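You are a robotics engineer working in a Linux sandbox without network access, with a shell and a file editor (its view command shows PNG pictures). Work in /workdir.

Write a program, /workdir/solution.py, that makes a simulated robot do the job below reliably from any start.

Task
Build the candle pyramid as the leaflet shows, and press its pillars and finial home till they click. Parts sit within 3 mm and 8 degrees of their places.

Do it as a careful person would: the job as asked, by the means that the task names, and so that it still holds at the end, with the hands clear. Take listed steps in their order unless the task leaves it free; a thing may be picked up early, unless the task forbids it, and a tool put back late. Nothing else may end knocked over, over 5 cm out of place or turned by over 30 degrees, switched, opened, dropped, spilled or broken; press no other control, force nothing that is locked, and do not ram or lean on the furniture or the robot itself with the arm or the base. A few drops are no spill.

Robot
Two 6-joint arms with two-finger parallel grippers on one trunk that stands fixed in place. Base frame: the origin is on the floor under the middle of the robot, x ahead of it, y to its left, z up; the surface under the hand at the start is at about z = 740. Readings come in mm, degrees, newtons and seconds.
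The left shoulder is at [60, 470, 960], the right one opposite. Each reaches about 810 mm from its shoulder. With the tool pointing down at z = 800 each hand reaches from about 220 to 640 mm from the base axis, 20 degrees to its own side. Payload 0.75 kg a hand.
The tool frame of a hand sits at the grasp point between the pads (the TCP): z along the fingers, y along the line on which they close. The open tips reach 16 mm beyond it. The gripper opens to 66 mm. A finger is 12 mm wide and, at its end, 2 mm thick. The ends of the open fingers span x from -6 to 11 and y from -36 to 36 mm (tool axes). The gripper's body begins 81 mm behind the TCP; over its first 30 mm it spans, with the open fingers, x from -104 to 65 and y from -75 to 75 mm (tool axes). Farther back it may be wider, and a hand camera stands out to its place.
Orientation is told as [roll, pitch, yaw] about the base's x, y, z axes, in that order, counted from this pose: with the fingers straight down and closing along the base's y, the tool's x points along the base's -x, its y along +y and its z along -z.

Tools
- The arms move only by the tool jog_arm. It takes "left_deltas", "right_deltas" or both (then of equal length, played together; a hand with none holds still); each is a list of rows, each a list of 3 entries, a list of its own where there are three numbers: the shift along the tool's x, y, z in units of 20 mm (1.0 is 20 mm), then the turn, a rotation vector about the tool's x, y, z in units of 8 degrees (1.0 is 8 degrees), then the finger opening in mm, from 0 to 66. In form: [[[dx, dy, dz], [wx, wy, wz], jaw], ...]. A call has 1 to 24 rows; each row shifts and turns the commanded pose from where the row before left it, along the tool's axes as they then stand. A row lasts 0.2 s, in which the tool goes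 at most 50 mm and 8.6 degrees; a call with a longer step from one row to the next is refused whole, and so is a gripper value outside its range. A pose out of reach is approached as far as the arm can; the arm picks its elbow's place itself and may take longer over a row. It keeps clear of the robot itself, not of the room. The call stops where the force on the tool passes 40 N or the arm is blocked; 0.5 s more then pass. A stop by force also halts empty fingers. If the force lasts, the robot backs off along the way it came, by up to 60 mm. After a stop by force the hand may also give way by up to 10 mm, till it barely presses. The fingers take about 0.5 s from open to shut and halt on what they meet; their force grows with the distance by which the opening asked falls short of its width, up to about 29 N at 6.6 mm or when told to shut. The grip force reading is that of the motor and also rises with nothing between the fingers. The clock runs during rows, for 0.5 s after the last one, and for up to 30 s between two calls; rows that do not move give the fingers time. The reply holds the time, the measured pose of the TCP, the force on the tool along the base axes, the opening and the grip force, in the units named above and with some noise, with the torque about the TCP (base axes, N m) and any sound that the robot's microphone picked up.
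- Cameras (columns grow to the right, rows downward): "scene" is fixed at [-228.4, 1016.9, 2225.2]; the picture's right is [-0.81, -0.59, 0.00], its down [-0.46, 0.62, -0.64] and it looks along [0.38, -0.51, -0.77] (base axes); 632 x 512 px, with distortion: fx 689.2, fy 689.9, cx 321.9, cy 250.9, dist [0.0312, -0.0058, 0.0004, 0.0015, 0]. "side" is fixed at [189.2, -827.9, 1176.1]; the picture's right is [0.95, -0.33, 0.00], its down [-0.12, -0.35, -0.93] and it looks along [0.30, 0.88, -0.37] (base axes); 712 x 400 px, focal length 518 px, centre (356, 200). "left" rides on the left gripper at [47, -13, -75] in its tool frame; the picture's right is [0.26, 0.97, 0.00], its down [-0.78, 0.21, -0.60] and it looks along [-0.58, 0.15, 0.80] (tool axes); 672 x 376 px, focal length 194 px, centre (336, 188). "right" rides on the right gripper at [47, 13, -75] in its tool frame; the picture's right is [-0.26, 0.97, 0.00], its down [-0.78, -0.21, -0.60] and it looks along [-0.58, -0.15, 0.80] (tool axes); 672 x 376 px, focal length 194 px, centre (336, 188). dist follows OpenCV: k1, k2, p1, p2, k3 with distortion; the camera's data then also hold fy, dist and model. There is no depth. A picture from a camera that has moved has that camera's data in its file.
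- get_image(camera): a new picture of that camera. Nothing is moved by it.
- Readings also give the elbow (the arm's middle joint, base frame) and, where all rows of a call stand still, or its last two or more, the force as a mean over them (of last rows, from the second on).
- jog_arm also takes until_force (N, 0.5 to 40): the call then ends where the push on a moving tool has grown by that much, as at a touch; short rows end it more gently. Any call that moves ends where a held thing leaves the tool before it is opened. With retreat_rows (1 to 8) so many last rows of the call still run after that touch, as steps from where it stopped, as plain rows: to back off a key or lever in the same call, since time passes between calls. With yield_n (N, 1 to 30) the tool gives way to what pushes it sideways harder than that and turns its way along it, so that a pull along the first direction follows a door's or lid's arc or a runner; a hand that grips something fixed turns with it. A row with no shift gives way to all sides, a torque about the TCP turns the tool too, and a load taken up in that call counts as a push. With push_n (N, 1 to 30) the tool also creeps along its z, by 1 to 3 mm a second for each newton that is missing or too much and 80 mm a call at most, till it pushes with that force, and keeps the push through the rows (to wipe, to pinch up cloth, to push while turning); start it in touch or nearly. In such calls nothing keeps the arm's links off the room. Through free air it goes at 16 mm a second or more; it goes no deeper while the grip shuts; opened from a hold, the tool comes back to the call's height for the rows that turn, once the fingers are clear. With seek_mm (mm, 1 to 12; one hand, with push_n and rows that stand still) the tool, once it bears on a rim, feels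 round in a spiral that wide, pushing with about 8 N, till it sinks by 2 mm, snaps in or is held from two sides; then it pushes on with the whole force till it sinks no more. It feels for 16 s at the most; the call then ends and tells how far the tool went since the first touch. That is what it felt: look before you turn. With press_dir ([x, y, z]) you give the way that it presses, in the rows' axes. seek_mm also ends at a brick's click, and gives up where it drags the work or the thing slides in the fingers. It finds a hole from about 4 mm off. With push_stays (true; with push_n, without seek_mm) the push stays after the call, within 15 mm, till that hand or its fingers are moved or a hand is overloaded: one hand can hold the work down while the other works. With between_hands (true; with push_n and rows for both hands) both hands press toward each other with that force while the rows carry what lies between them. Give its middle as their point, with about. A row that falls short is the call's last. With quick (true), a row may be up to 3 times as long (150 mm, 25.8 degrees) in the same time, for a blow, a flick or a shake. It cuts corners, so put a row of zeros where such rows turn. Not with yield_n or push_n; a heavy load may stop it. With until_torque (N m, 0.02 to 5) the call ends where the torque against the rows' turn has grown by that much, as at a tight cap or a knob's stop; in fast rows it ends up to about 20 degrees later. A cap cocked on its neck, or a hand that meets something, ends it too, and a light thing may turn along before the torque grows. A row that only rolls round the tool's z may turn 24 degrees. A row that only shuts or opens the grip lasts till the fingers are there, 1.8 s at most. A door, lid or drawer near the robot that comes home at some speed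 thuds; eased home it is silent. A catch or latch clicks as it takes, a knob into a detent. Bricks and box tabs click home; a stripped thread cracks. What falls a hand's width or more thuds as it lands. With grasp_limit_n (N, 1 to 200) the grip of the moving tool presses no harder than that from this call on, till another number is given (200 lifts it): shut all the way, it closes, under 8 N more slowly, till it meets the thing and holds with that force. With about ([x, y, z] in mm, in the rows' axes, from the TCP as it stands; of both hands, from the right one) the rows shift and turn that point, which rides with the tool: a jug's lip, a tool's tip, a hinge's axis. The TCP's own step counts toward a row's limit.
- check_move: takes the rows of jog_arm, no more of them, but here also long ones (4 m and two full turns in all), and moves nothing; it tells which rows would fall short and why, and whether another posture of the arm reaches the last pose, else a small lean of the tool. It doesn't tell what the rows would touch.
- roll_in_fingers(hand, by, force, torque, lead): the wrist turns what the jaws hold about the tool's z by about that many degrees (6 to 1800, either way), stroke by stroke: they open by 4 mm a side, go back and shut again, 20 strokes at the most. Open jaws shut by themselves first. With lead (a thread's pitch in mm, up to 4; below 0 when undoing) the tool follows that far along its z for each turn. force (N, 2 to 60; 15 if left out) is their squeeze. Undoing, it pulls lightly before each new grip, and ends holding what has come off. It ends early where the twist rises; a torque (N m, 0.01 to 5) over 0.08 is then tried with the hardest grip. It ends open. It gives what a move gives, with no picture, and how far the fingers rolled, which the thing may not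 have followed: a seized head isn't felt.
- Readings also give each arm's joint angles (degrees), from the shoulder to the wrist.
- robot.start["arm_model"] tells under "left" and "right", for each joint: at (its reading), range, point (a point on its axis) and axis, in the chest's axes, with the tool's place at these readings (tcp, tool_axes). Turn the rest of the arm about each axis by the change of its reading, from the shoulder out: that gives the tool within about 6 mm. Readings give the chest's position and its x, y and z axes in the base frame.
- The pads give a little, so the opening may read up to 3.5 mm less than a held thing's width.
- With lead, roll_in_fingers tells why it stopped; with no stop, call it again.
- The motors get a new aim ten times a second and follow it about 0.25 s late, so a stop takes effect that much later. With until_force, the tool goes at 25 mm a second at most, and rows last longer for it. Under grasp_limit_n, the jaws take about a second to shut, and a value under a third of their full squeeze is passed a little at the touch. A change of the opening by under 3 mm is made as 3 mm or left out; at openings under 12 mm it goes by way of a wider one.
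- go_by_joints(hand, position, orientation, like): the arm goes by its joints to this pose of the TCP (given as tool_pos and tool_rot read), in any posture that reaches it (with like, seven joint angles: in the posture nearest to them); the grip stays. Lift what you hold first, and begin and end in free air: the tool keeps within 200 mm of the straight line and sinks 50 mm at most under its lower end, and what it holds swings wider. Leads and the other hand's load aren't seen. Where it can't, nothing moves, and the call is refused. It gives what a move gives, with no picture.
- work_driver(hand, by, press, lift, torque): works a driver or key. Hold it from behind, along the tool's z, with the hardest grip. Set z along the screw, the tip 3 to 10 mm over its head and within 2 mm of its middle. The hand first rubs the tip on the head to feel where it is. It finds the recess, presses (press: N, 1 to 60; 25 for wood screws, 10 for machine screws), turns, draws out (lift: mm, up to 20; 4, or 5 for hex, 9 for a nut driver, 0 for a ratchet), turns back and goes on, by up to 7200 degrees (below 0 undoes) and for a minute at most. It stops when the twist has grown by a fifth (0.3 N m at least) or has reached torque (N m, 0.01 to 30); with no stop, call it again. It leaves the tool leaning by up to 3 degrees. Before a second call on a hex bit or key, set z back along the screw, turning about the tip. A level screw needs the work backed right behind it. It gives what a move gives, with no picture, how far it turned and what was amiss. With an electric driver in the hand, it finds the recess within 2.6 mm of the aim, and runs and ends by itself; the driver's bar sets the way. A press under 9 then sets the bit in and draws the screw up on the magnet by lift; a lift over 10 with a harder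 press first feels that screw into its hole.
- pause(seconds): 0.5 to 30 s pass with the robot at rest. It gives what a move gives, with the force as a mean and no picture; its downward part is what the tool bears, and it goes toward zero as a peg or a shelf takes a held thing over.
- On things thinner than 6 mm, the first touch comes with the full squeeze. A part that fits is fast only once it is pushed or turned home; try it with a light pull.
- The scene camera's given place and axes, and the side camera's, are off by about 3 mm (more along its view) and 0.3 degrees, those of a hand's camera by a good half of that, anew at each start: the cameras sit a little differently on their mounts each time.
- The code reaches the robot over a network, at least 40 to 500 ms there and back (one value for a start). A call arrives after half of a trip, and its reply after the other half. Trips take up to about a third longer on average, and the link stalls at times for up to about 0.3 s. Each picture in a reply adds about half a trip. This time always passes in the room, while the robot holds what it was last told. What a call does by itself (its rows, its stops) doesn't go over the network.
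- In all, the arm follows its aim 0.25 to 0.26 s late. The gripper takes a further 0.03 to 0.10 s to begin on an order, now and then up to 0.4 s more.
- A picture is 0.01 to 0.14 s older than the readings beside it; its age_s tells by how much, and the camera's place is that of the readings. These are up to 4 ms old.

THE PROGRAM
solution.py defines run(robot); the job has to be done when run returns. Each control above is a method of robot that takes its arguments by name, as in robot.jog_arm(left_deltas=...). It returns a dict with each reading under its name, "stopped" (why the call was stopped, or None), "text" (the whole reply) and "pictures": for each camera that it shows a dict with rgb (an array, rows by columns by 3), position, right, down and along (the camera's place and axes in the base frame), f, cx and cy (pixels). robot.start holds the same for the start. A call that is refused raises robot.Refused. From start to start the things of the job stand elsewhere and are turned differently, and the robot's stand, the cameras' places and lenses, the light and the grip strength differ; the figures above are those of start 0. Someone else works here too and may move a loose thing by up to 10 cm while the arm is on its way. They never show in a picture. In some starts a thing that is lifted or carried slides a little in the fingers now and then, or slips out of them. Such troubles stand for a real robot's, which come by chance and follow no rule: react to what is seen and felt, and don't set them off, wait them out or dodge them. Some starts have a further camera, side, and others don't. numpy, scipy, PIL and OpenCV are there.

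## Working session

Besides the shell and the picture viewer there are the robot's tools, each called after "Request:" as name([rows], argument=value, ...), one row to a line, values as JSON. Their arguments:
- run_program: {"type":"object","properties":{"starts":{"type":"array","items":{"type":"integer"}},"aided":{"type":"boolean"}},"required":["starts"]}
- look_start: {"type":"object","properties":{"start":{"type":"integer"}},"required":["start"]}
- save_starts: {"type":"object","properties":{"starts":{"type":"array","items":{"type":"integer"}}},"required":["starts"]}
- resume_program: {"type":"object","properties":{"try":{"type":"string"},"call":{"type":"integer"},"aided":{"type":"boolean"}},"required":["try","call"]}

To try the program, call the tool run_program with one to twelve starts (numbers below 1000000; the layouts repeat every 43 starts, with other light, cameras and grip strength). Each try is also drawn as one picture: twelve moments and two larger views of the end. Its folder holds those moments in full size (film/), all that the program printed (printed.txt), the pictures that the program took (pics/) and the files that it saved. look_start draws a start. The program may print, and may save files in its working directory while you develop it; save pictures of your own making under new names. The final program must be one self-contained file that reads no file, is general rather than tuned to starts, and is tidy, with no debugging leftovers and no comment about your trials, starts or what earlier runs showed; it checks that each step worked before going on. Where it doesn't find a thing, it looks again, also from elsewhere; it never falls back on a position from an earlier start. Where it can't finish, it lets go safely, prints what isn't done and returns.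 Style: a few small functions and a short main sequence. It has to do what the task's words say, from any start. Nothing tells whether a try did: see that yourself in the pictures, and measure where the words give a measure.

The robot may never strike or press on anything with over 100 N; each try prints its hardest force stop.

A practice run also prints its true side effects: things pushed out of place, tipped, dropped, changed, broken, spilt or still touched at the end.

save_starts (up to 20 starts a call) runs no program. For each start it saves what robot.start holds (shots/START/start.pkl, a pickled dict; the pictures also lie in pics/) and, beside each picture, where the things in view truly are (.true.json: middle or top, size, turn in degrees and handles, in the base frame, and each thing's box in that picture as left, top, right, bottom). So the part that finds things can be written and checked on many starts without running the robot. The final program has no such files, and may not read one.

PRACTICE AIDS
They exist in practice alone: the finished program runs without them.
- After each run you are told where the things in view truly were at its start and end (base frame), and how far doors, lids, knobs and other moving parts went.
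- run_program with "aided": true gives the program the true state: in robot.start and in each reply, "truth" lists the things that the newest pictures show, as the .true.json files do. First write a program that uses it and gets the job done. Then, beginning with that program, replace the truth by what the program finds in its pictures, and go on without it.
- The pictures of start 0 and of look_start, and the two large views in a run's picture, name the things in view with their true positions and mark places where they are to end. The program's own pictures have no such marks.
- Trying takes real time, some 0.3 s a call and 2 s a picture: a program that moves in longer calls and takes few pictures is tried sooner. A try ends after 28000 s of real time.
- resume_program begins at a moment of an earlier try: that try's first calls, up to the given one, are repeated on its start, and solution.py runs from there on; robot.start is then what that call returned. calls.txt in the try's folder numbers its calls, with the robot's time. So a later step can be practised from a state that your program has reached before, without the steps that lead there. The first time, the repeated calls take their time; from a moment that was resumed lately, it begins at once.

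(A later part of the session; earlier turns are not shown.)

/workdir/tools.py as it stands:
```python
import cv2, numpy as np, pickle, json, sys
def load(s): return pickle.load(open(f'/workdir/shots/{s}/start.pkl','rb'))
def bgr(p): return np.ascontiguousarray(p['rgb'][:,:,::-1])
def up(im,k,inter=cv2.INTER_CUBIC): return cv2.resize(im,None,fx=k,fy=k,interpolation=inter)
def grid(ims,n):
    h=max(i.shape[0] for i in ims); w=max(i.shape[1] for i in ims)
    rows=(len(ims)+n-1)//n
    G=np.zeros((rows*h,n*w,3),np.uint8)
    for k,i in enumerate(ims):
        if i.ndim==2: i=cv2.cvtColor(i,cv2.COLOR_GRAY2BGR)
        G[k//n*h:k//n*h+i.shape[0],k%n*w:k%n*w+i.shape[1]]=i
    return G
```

View /workdir/v/a.png

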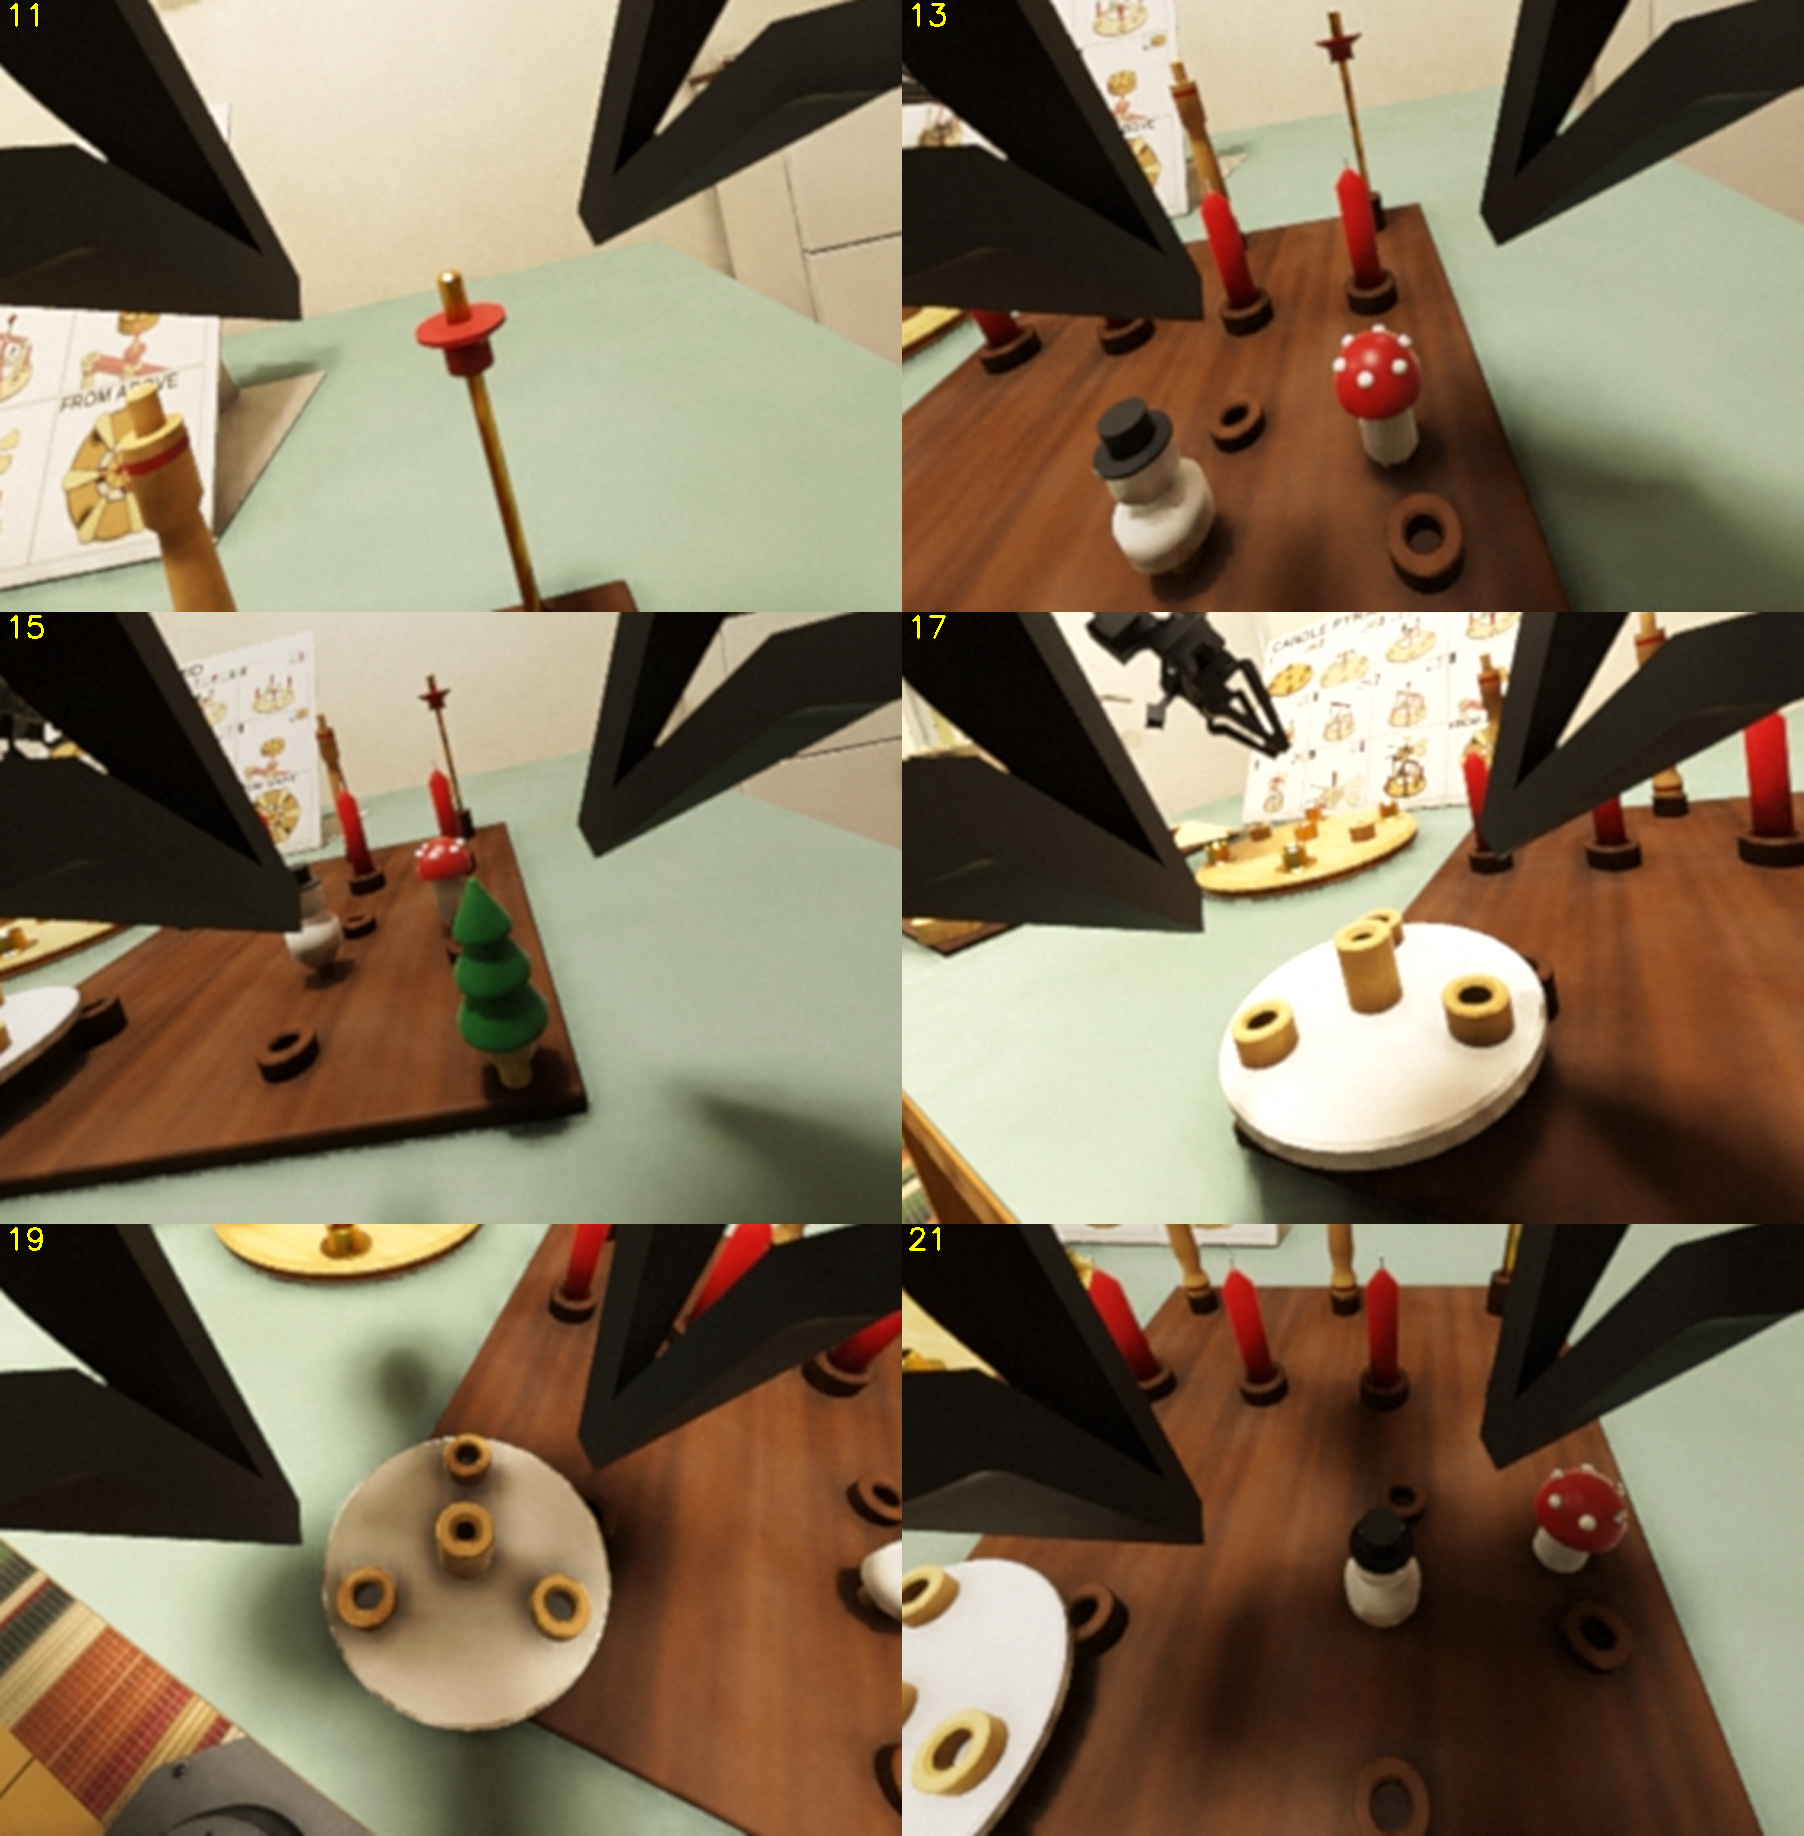

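View /workdir/v/b.png

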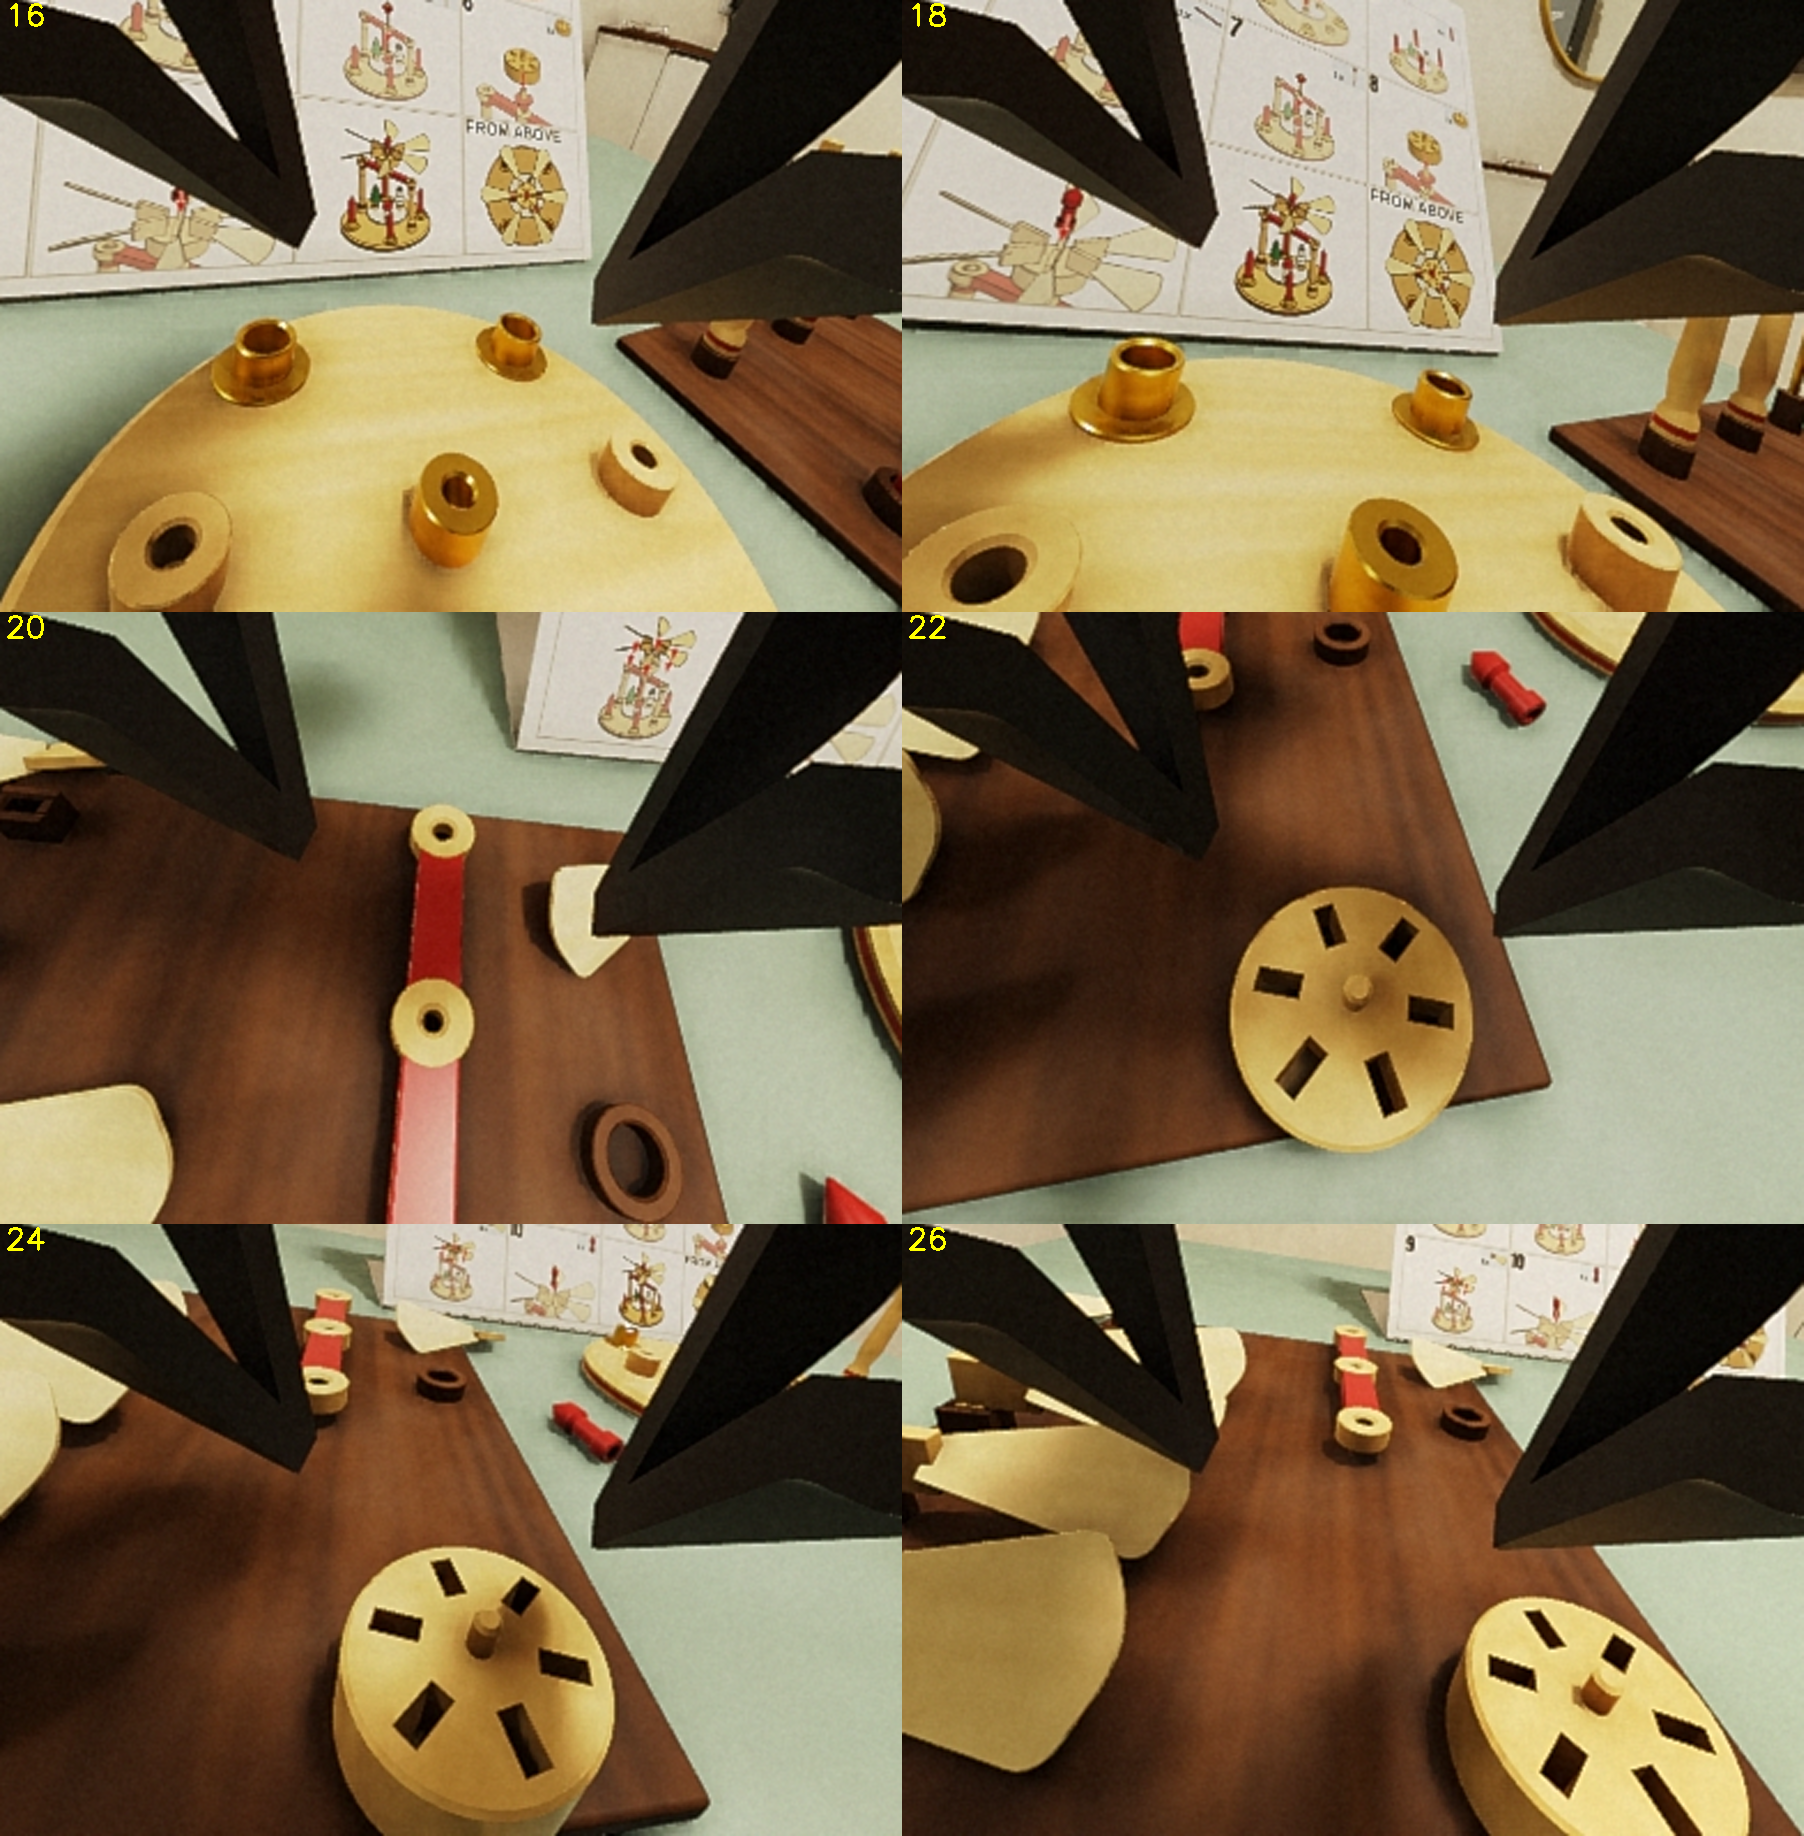

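```bash
cd /workdir; cat > kin.py <<'E'
import numpy as np
from scipy.spatial.transform import Rotation as Rot
R0=np.diag([-1.,1,-1])
SH={'left':np.array([60,470,960.]),'right':np.array([60,-470,960.])}
SG={'left':np.array([-1,1,1,-1,1,-1.]),'right':np.ones(6)}
L1=np.hypot(300,60);A1=np.degrees(np.arctan2(60,300));L2=300.;L3=199.7
RT=np.array([[0,0,1],[0,1,0],[-1,0,0.]])
def rx(a): c,s=np.cos(np.radians(a)),np.sin(np.radians(a)); return np.array([[1,0,0],[0,c,-s],[0,s,c]])
def ry(a): c,s=np.cos(np.radians(a)),np.sin(np.radians(a)); return np.array([[c,0,s],[0,1,0],[-s,0,c]])
def rz(a): c,s=np.cos(np.radians(a)),np.sin(np.radians(a)); return np.array([[c,-s,0],[s,c,0],[0,0,1]])
def joints(r,h): return np.array(r[h+'_joint angles'])[[0,1,3,4,5,6]]*SG[h]
def fk(h,q):
    A=rz(q[0]);e=SH[h]+A@ry(q[1]+A1)@[0,0,L1];B=A@ry(q[1]+q[2]-90);w=e+B[:,0]*L2
    R=B@rx(q[3])@ry(q[4])@rx(q[5])@RT
    return w+L3*R[:,2],R
def ik(h,p,R,near=None):
    w=p-L3*R[:,2]-SH[h];q1=np.degrees(np.arctan2(w[1],w[0]));r=np.hypot(w[0],w[1]);d=np.hypot(r,w[2])
    if d>L1+L2: return None
    a=np.degrees(np.arccos((L1**2+d*d-L2**2)/(2*L1*d)));b=np.degrees(np.arccos((L1**2+L2**2-d*d)/(2*L1*L2)))
    up=np.degrees(np.arctan2(r,w[2]))-a;q2=up-A1;q3=180-b+A1
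    M=(rz(q1)@ry(q2+q3-90)).T@R@RT.T
    q5=np.degrees(np.arccos(np.clip(M[0,0],-1,1)));q4=np.degrees(np.arctan2(M[1,0],-M[2,0]));q6=np.degrees(np.arctan2(M[0,1],M[0,2]))
    q=np.array([q1,q2,q3,q4,q5,q6])
    if near is not None:
        alt=np.array([q1,q2,q3,q4+180,-q5,q6+180])
        c=[x-360*np.round((x-near)/360) for x in (q,alt)]
        q=min(c,key=lambda x:np.abs(x-near).sum())
    return q
def Rrpy(r): return Rot.from_euler('xyz',r,degrees=True).as_matrix()@R0
def pose(r,h): return np.array(r[h+'_tool_pos']),Rrpy(r[h+'_tool_rot'])
E
python3 -c "
from kin import *
import pickle
np.set_printoptions(precision=2,suppress=True,linewidth=200)
for run,n in (('006_start0',11),('006_start43',4),('006_start86',3)):
  L=pickle.load(open(f'runs/{run}/log.pkl','rb'))
  for h in ('right','left'):
    last=joints(L[0]['r'],h);k=0
    for i,e in enumerate(L):
        if e['kind']=='move' and k<(n if h=='right' else min(n,7)):
            k+=1
            r=e['r'];q=joints(r,h);p,R=pose(r,h);pf,Rf=fk(h,q)
            qc=ik(h,*e['cmd'][h],q)
            pic=[x['pic'] for x in L[i+1:i+3] if x['kind']=='pic' and x['cam']==h][0]
            cp=p+R@[47,-13 if h=='left' else 13,-75]
            print(h[0],'fk',pf-p,'dq',np.round(qc-last),'err',q-qc,'creep',pic['position']-cp);last=qc
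"
```

```text
r fk [-0.27  0.69 -1.08] dq [-24.  43. -41.   0. -79. -53.] err [-0.04  1.24 -2.63  0.5   1.99 -0.1 ] creep [ 0.24 -0.67 -1.55]
r fk [ 0.46 -0.67 -1.09] dq [-0. -7. 21.  0. -9.  0.] err [ 0.09  2.49 -1.39 -0.7   0.9   1.2 ] creep [ 0.44 -1.75 -1.18]
r fk [ 0.19 -0.04 -0.05] dq [ 1. -9. 13. -0.  1.  0.] err [ 0.13  2.14 -1.34  0.2   0.5   0.1 ] creep [-0.89 -2.1  -1.36]
r fk [0.37 0.44 0.4 ] dq [ -3. -31.  37.   0.  14.  -0.] err [-0.07  1.66 -1.26  1.8   0.2  -1.5 ] creep [-1.11 -2.04 -1.21]
r fk [0.56 0.03 0.43] dq [-12.   3.   7.  -0. -15.   0.] err [ 0.24 -0.4  -0.61  9.    1.01 -8.2 ] creep [-0.17 -1.76 -1.06]
r fk [0.66 0.18 0.15] dq [  4. -11.  24.   0.   1.  -0.] err [  0.01   0.46  -0.77  11.4    1.1  -10.5 ] creep [ 0.12 -1.72 -0.89]
r fk [0.6  0.33 0.18] dq [  1.  -3.  25.  -0. -32.  -0.] err [ 1.47 -0.36 -0.91  2.    1.68  0.1 ] creep [-0.42 -1.64 -1.04]
r fk [-0.06  0.39 -0.45] dq [ 25.  11. -23.   0.  12.   0.] err [-0.23 -0.8  -0.19  0.    1.09  0.6 ] creep [ 0.28 -1.14 -1.59]
r fk [ 0.42 -0.32 -0.27] dq [  0.  12. -42.   0.  75.   0.] err [-0.03 -0.31 -0.34  0.1   0.45 -0.  ] creep [ 0.55 -1.54 -0.68]
r fk [ 0.06 -0.05 -0.17] dq [-18. -10.  16.  -0. -16.   0.] err [ 0.22  1.21 -1.11  0.6   1.2  -0.  ] creep [ 0.06 -1.6  -1.14]
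r fk [ 0.13  0.01 -0.22] dq [ -0.  -2. -15.   0.  27.  -0.] err [ 0.22  1.24 -0.06  0.5   0.22 -0.  ] creep [ 0.5  -1.22 -0.66]
l fk [ 0.39 -0.06 -0.01] dq [ 20.  42. -34.   0. -85.  41.] err [  0.12   0.66  -1.12  36.6    1.27 -36.9 ] creep [ 0.08  0.44 -1.36]
l fk [ 0.14 -0.02 -0.55] dq [-1.  0. 11. -0. -6.  0.] err [ 0.18  0.62 -1.86  1.    1.14 -1.2 ] creep [-0.06  0.78 -1.65]
l fk [ 0.26  0.27 -0.38] dq [-1. -0. 10. -0. -4.  0.] err [-0.17  1.11 -2.24 -0.5   1.63  0.2 ] creep [-0.34  0.66 -1.53]
l fk [ 0.25 -0.32 -0.81] dq [ -0. -27.  29.   0.  -2.   0.] err [-0.37  1.3  -1.03 -0.5   0.73  0.2 ] creep [-1.02  0.89 -1.45]
l fk [ 0.35  0.01 -0.33] dq [  -8.   44.  -65.  141.    4. -138.] err [ 0.13 -0.66  1.12 -0.81  0.13  0.39] creep [ 0.5   0.72 -0.97]
l fk [ 0.13  0.4  -0.27] dq [ 2. -0. -6.  2. -1. -3.] err [-0.05  0.4  -0.74  2.36 -0.89 -2.29] creep [-0.21  0.59 -0.9 ]
l fk [-0.22 -0.61 -0.71] dq [ 2. -5. -1. -1. -1.  0.] err [ 0.1   2.76 -1.17  1.8  -1.08 -2.04] creep [-0.06  0.5  -0.9 ]
r fk [ 0.04 -0.16 -0.83] dq [-24.  47. -38.  -0. -84. -52.] err [ 0.16  1.14 -2.13  0.1   1.79  0.4 ] creep [-1.06 -0.89 -0.96]
r fk [ 0.22 -0.49 -1.02] dq [-0. -7. 21.  0. -9.  0.] err [ 0.19  2.29 -1.09  1.6   1.   -1.2 ] creep [-1.22 -0.52 -1.17]
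r fk [ 0.47 -0.21 -0.59] dq [ 1. -9. 13. -0.  1.  0.] err [ 0.13  1.94 -0.54  1.6   0.1  -1.4 ] creep [-1.13 -0.55 -1.02]
r fk [ 0.55  0.14 -0.24] dq [ -3. -31.  37.   0.  14.  -0.] err [-0.37  1.26 -0.86  2.4   0.2  -2.3 ] creep [-2.38 -1.63 -1.86]
l fk [-0.07 -0.59 -0.02] dq [ 30.  40. -29.   0. -87.  51.] err [ -0.58  -2.04   2.58  44.7    2.67 -45.7 ] creep [-0.76  0.5  -0.97]
l fk [-0.15 -0.33 -1.73] dq [-1.  0. 11. -0. -6.  0.] err [-0.62 -2.08  2.94 -6.2   1.04  5.2 ] creep [-0.5   0.53 -1.57]
l fk [ 0.37  0.49 -0.12] dq [-1. -0. 10. -0. -4.  0.] err [-0.67 -1.69  1.86 -4.1   1.73  2.7 ] creep [-0.58  0.78 -1.11]
l fk [ 0.09 -0.29 -0.65] dq [ -0. -27.  29.   0.  -2.   0.] err [-0.87 -0.9   0.47 -4.1   2.83  2.7 ] creep [-1.15  1.2  -1.5 ]
r fk [ 0.13 -0.06 -0.73] dq [ 66.  61. -66.   0. -72.  37.] err [-0.24 -0.06  1.07  0.5   0.29 -1.3 ] creep [ 0.63 -0.66 -1.28]
r fk [-0.03  0.5  -0.69] dq [-0. -7. 21.  0. -9.  0.] err [-0.01  5.09 -9.19 -1.6   4.4   0.5 ] creep [ 0.33  0.02 -0.73]
r fk [ 0.26 -0.48 -0.68] dq [ 1. -9. 13. -0.  1.  0.] err [-0.17  3.44 -5.74  1.6   2.2  -2.7 ] creep [-0.1  -0.21 -1.4 ]
l fk [ 0.42 -0.42  0.18] dq [ 18.  48. -45.   0. -78.  39.] err [ -0.18   0.46  -1.02  43.4    1.87 -44.  ] creep [ 0.11  0.66 -0.8 ]
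l fk [ 0.34 -0.31 -0.6 ] dq [-1.  0. 11. -0. -6.  0.] err [  0.88   0.42 -11.86  43.4    7.74 -44.  ] creep [ 0.01  0.76 -0.9 ]
l fk [ 0.2   0.39 -0.94] dq [-1. -0. 10. -0. -4.  0.] err [ 1.13  0.61 -9.64  0.8   6.23 -0.3 ] creep [-0.35  0.7  -0.98]
```

```bash
cd /workdir; cat >> tools.py <<'E'
def truth(s): return json.load(open(f'/workdir/shots/{s%43}/pics/000_scene.true.json'))['things']
def proj(p,X):
    X=np.asarray(X,float)-p['position'];z=X@p['along'];x=X@p['right']/z;y=X@p['down']/z
    if 'dist' in p:
        k1,k2,p1,p2,k3=p['dist'];r=x*x+y*y;g=1+k1*r+k2*r*r+k3*r**3
        x,y=x*g+2*p1*x*y+p2*(r+2*x*x),y*g+p1*(r+2*y*y)+2*p2*x*y
    return np.stack([p['cx']+p['f']*x,p['cy']+p.get('fy',p['f'])*y],-1)
def ortho(p,o,yaw,z,xr,yr,res):
    c,s=np.cos(np.radians(yaw)),np.sin(np.radians(yaw))
    a,b=np.meshgrid(np.arange(xr[1],xr[0],-res),np.arange(yr[1],yr[0],-res),indexing='ij')
    X=np.stack([o[0]+c*a-s*b,o[1]+s*a+c*b,0*a+z],-1);uv=proj(p,X).astype('f4')
    return cv2.remap(bgr(p),uv[...,0],uv[...,1],cv2.INTER_CUBIC)
E
python3 -c "
from tools import *
A=[];B=[];C=[]
for s in range(43):
    d=load(s);T=truth(s);p=d['pictures']['scene']
    c=np.array([t['centre'] for t in T if t['name']=='pyramid candle']);u=c[0]-c[3];yaw=np.degrees(np.arctan2(u[1],u[0]))-90
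    A.append(ortho(p,c.mean(0),yaw,750,(-230,150),(-180,180),.5))
    y=[t for t in T if t['name']=='yoke'][0];v=[t for t in T if t['name']=='vane' and t['tilt']==2]
    B.append(ortho(p,y['centre'],v[0]['yaw']+90,750,(-260,140),(-140,220),.5))
    b=T[0];C.append(ortho(p,b['centre'],b['yaw'],756,(-120,120),(-120,120),.33))
    sp=[t for t in T if t['name']=='brass spindle'][0]
    R=lambda a:np.array([[np.cos(a),np.sin(a)],[-np.sin(a),np.cos(a)]])
    if s<12:print(s,round(yaw,1),np.round(R(np.radians(yaw))@(np.array(sp['centre'])-c.mean(0))[:2],1),np.round(np.linalg.norm(u)/3,2),y['yaw'],v[0]['yaw']+90,[np.round(R(np.radians(v[0]['yaw']+90))@(np.array(t['centre'])-y['centre'])[:2]).tolist() for t in v])
ims=[np.median(np.array(X),0).astype('u1') for X in (B,C,A)]
for im,xr,yr,res in zip(ims,(140,120,150),(220,120,180),(.5,.33,.5)):
    for k in range(-250,251,50):
        r=int((xr-k)/res);c=int((yr-k)/res)
        cv2.line(im,(0,r),(12,r),(0,0,0));cv2.putText(im,str(k),(14,r+4),0,.4,(0,0,0));cv2.line(im,(c,0),(c,12),(0,0,0));cv2.putText(im,str(k),(c-10,24),0,.4,(0,0,0))
cv2.imwrite('v/a.png',grid(ims,3))
"
```

```text
0 4.3 [ 82.7 -96.5] 62.18 -2.0 -2.0 [[-179.0, 107.0], [-131.0, 107.0], [-83.0, 106.0], [-35.0, 106.0]]
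1 0.9 [ 81.9 -97.3] 62.01 0.0 0.0 [[-132.0, 105.0], [-84.0, 105.0], [-36.0, 105.0]]
2 0.0 [ 82. -97.] 62.0 2.0 2.0 [[-179.0, 106.0], [-131.0, 106.0], [-83.0, 106.0], [-35.0, 105.0]]
3 -1.8 [ 82.2 -97.4] 62.03 -2.0 -2.0 [[-84.0, 105.0], [-36.0, 105.0]]
4 0.0 [ 82. -97.] 62.0 0.0 0.0 [[-131.0, 106.0], [-83.0, 106.0], [-35.0, 105.0]]
5 8.0 [ 82.2 -97.5] 61.94 -2.0 -2.0 [[-132.0, 105.0], [-84.0, 105.0], [-36.0, 105.0]]
6 0.0 [ 82. -97.] 62.0 6.0 6.0 [[-133.0, 105.0], [-84.0, 105.0], [-36.0, 105.0]]
7 -2.5 [ 82.2 -96.6] 62.06 0.0 0.0 [[-132.0, 105.0], [-84.0, 105.0], [-36.0, 105.0]]
8 0.0 [ 82. -97.] 62.0 7.0 7.0 [[-180.0, 106.0], [-132.0, 106.0], [-84.0, 105.0], [-36.0, 105.0]]
9 -1.8 [ 82.2 -96.4] 62.03 8.0 8.0 [[-180.0, 105.0], [-133.0, 105.0], [-84.0, 106.0], [-37.0, 105.0]]
10 -4.3 [ 82.8 -96.5] 61.84 0.0 0.0 [[-132.0, 105.0], [-84.0, 105.0], [-36.0, 105.0]]
11 -4.0 [ 81.5 -97.3] 61.82 -2.0 -2.0 [[-85.0, 104.0], [-37.0, 105.0]]
```

View /workdir/v/a.png

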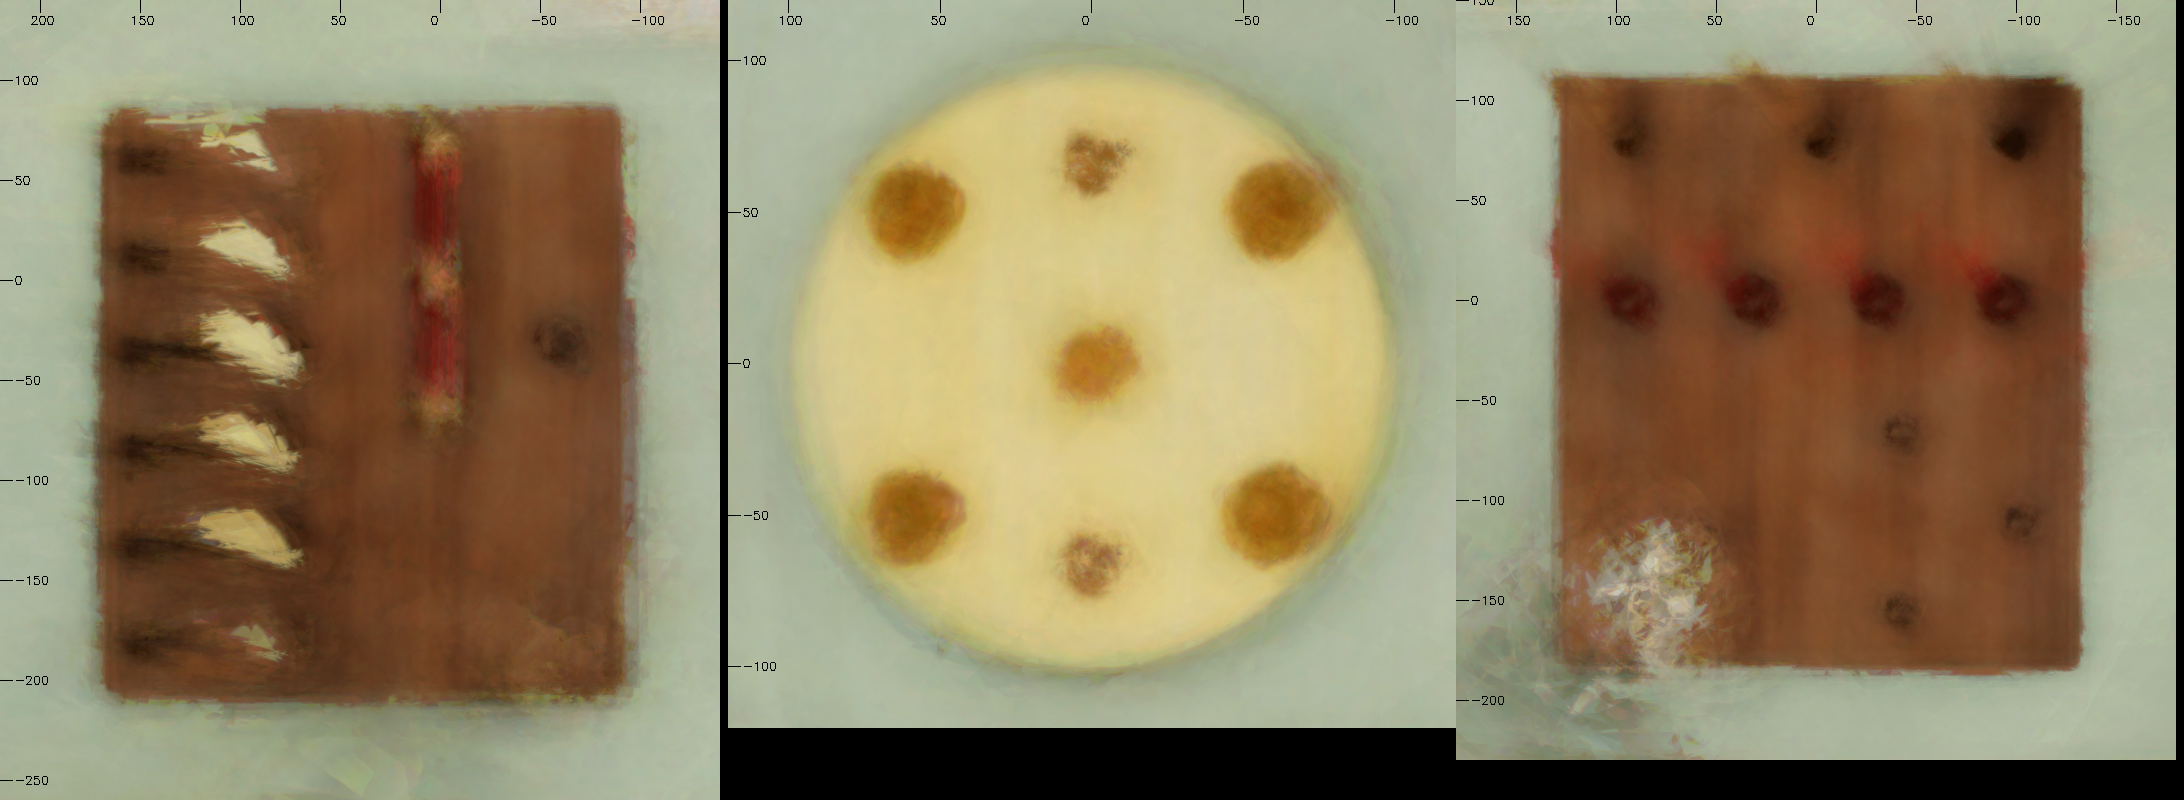

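```bash
cd /workdir; python3 -c "
import pickle
for run in ('006_start43','006_start86'):
  L=pickle.load(open(f'runs/{run}/log.pkl','rb'));k=0
  for e in L:
    if e['kind']=='move' and k<3:
        k+=1;r=e['r'];print(r['t'],r['left_joint angles'],r['right_joint angles'],r['right_contact_force'],[l for l in r['text'].split('\n') if not l.startswith(('left_','right_','chest','t:','left joints','right joints'))])
"; head -6 runs/006_start86/printed.txt
cat > dev0.py <<'E'
import numpy as np, time, cv2, pickle, os, sys
from kin import *
def ori(head,tilt,roll=0):
    h,t=np.radians([head,tilt])
    z=np.array([np.sin(t)*np.cos(h),np.sin(t)*np.sin(h),-np.cos(t)]);y=np.array([-np.sin(h),np.cos(h),0])
    return np.c_[np.cross(y,z),y,z]@rz(roll)
def reach(h,p,R): return np.linalg.norm(np.array(p)-200*R[:,2]-SH[h])
def az(h,p): return np.degrees(np.arctan2(p[1]-SH[h][1],p[0]-SH[h][0]))
def nrows(p0,R_0,p1,R_1,step=45,rs=8.4):
    rv=Rot.from_matrix(R_0.T@R_1).as_rotvec()
    return int(max(1,np.ceil(np.linalg.norm(p1-p0)/step),np.ceil(np.degrees(np.linalg.norm(rv))/rs)))
def rows(p0,R_0,p1,R_1,jaw,n):
    rv=Rot.from_matrix(R_0.T@R_1).as_rotvec()
    out=[];R=R_0
    for i in range(n):
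        out.append([(R.T@(p1-p0)/n/20).tolist(),(np.degrees(rv)/n/8).tolist(),jaw])
        R=R@Rot.from_rotvec(rv/n).as_matrix()
    return out
class Dev:
    def __init__(s,robot):
        s.robot=robot;s.r=robot.start;s.cmd={h:pose(s.r,h) for h in SH};s.jaw={h:66 for h in SH};s.log=[];s.t0=time.time()
        s.out=open('out.txt','w');s.start=int(os.getcwd().split('start')[-1].split('_')[0]);s.np=0
    def pr(s,*a): print(*a,file=s.out,flush=True)
    def save(s): pickle.dump(s.log,open('log.pkl','wb'))
    def move(s,left=None,right=None,n=None,**kw):
        T={h:t for h,t in (('left',left),('right',right)) if t is not None}
        T={h:(np.array(t[0],float),t[1]) for h,t in T.items()}
        n=n or max(nrows(*s.cmd[h],*T[h]) for h in T)
        t=time.time()
        r=s.robot.jog_arm(**{h+'_deltas':rows(*s.cmd[h],*T[h],s.jaw[h],n) for h in T},**kw)
        s.r=r
        for h in T:
            s.cmd[h]=T[h]
            p,R=pose(r,h);q=joints(r,h);qc=ik(h,*T[h],q)
            s.pr('%5.1f %4.1fs'%(r['t'],time.time()-t),h[0],'cmd',np.round(T[h][0],1),'err',np.round(p-T[h][0],1),np.round(np.degrees(Rot.from_matrix(R@T[h][1].T).as_rotvec()),1),'qerr',None if qc is None else np.round(ik(h,p,R,q)-qc,2),'F',r[h+'_contact_force'],'w',r[h+'_width'],'reach %.0f'%reach(h,*T[h]),r['stopped'] or '',*[l for l in r['text'].split('\n') if not l.startswith(('left_','right_','chest','t:','left joints','right joints'))])
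        s.log.append(dict(kind='move',cmd=dict(s.cmd),r={k:v for k,v in r.items() if k!='pictures'}));s.save()
        return r
    def goto(s,h,p,R,it=1):
        p=np.array(p,float);s.move(**{h:(p,R)})
        for i in range(it):
            pm,Rm=pose(s.r,h)
            if np.linalg.norm(pm-p)<1.5: break
            s.move(**{h:(s.cmd[h][0]+p-pm,R@Rm.T@s.cmd[h][1])})
    def grip(s,h,w,n=3,**kw):
        s.jaw[h]=w;return s.move(**{h:s.cmd[h]},n=n,**kw)
    def pic(s,c):
        p=s.robot.get_image(camera=c)['pictures'][c]
        s.pr('pic',s.np,c);s.np+=1
        s.log.append(dict(kind='pic',cam=c,pic=p,cmd=dict(s.cmd),r={k:v for k,v in s.r.items() if k!='pictures'}));s.save()
        return p
E
cat > solution.py <<'E'
import sys; sys.path.insert(0,'/workdir')
from dev0 import *
def run(robot):
    D=Dev(robot);k=D.start//43
    if k==0:
        R=ori(45,20);p=np.array([420,-60,900.])
        D.move(right=(p,R))
        for i in range(3): D.move(right=(p,R))
        for ax in (2,0,1):
            for d in (-2,-2,-2,-2,2,2,2,2,2,2,2,2,-8,-8):
                p=p.copy();p[ax]+=d;D.move(right=(p,R))
    if k==1:
        for tcp,h,t in [((420,440,850),0,0),((390,470,815),0,0),((385,450,800),0,20),((400,490,810),-90,0),((400,480,810),-90,25),((410,470,815),-45,15),((430,430,820),70,0),((600,500,830),0,0),((660,540,800),0,30),((640,280,810),-20,25),((640,240,790),-40,35),((510,190,800),-30,10)]:
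            D.move(left=(tcp,ori(h,t)));D.pic('left')
    if k==2:
        R=ori(-40,35)
        D.goto('left',(573,42,830),R);D.pic('left')
        D.jaw['left']=40
        D.goto('left',(573,42,785),R);D.pic('left');D.pic('side')
        D.goto('left',(573,42,772),R);D.pic('left')
        D.grip('left',0);D.pic('left');D.grip('left',0)
        p,R=D.cmd['left']
        D.move(left=(p+[0,0,30],R),n=3);D.grip('left',0);D.pic('left');D.pic('side')
        D.move(left=(p+[-150,0,30],R),n=8);D.pic('left');D.pic('side')
        D.move(left=(p+[-150,0,0],R),n=4);D.grip('left',50)
        D.move(left=(p+[-150,0,80],R));D.pic('left')
    if k==3:
        R=ori(-90,0)
        D.goto('left',(398,467,840),R);D.pic('left')
        D.jaw['left']=24
        D.goto('left',(398,467,800),R);D.pic('left')
        D.goto('left',(398,467,787),R);D.pic('left')
        D.grip('left',0);D.pic('left')
        p,R=D.cmd['left']
        D.move(left=(p+[0,0,60],R));D.pic('left')
        D.move(left=((360,100,930),ori(-90,0)),right=((330,10,930),ori(50,45)));D.pic('right');D.pic('left')
        for h in (-50,-10,30,70):
            D.move(left=((360,100,930),ori(h,0)));D.pic('right')
        D.move(left=((360,100,930),ori(-30,35)));D.pic('right')
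        D.move(left=((360,100,930),ori(-130,35)));D.pic('right');D.pic('left')
    if k==4:
        R=ori(20,20)
        for tcp,h,t in [((400,-150,900),30,0),((420,-20,830),50,25),((520,0,830),45,35),((520,-140,870),35,20),((600,-140,900),30,35),((600,-310,900),15,20),((450,-300,860),20,0),((400,-340,840),-20,15),((400,-250,850),70,15),((400,-250,850),-50,10)]:
            D.move(right=(tcp,ori(h,t)));D.pic('right')
    if k==5:
        R=ori(20,15)
        for P,name in (((538,-322,805),'candle'),((429,-274,785),'snow'),((455,-331,785),'toad'),((365,-357,790),'fir')):
            P=np.array(P,float);R=ori(az('right',P),10);D.jaw['right']=45
            D.goto('right',P+[0,0,70],R,0);D.goto('right',P,R);D.pic('right');D.grip('right',0);D.pic('right')
            p,R=D.cmd['right']
            D.move(right=(p+[0,0,100],R));D.pic('right')
            D.move(right=((330,-20,930),ori(50,10)),left=((300,40,920),ori(-60,45)));D.pic('left')
            D.move(right=(p+[0,0,100],R));D.move(right=(p,R));D.grip('right',45);D.move(right=(p+[0,0,70],R))
    D.pr('real',time.time()-D.t0)
E
```

```text
3.8 [22.2, 50.1, 0.0, 56.9, -44.7, 1.2, 45.7] [28.6, 64.7, 0.0, 29.7, 0.1, 11.4, 0.4] [-7.6, -4.2, 0.8] ["left hand out of reach, approached as far as the arm can: row 10 (row 10: the arm can't take that pose from this posture; short by 9.0 mm and 2.0 degrees)"]
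8.3 [23.3, 50.2, 0.0, 68.0, 6.2, -6.3, -5.2] [28.2, 58.4, 0.0, 52.1, 1.6, 1.7, -1.2] [9.3, 4.1, -2.6] []
10.4 [24.6, 50.1, 0.0, 76.7, 4.1, -9.9, -2.7] [29.6, 49.1, 0.0, 66.0, 1.6, 1.4, -1.4] [7.9, 3.1, -2.0] []
4.7 [21.8, 52.6, 0.0, 53.3, -43.4, 0.4, 44.0] [28.2, 63.5, 0.0, 32.9, 0.5, 9.9, -1.3] [-6.9, -4.6, 0.7] []
6.3 [21.8, 52.7, 0.0, 53.2, -43.4, 0.4, 44.0] [28.0, 61.2, 0.0, 44.0, -1.6, 5.1, 0.5] [9.0, 6.4, -2.4] ["left hand out of reach, approached as far as the arm can: row 1 (row 1: the arm can't take that pose from this posture; short by 38.0 mm and 2.0 degrees)"]
8.4 [22.8, 52.4, 0.0, 65.2, -0.8, -5.4, 0.3] [29.3, 50.6, 0.0, 60.8, 1.6, 3.5, -2.7] [8.2, 4.1, -2.1] []
  4.7 18.0s left cmd [761.2 192.1 960. ] err [-0.2 -1.2 -3.5] [-0.1  1.3  0.3] F [-2.9, 2.6, 3.4] w 66.0 reach 563 
  4.7 18.0s right cmd [751.9 -95.2 960. ] err [-0.3 -3.5 -8.6] [-1.2  0.8  0. ] F [-6.9, -4.6, 0.7] w 66.0 reach 596 
  6.3  5.2s left cmd [731.9 189.3 890. ] err [29.4  1.4 66.8] [-1.9 -3.3  1.4] F [-2.7, 3.3, 3.0] w 66.0 reach 540 
  6.3  5.2s right cmd [ 725.  -116.2  910. ] err [13.9  6.1 -5.3] [-1.  -0.3  0.2] F [9.0, 6.4, -2.4] w 66.0 reach 566 
  8.4  5.7s left cmd [694.9 188.3 835. ] err [33.2  0.1 47. ] [-0.8 -2.8  0.8] F [8.7, -3.2, -2.4] w 66.0 reach 515 
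  8.4  5.7s right cmd [ 683.8 -117.5  915. ] err [12.7  5.7 -3.8] [-0.8 -0.6  0.4] F [8.2, 4.1, -2.1] w 66.0 reach 537 
```

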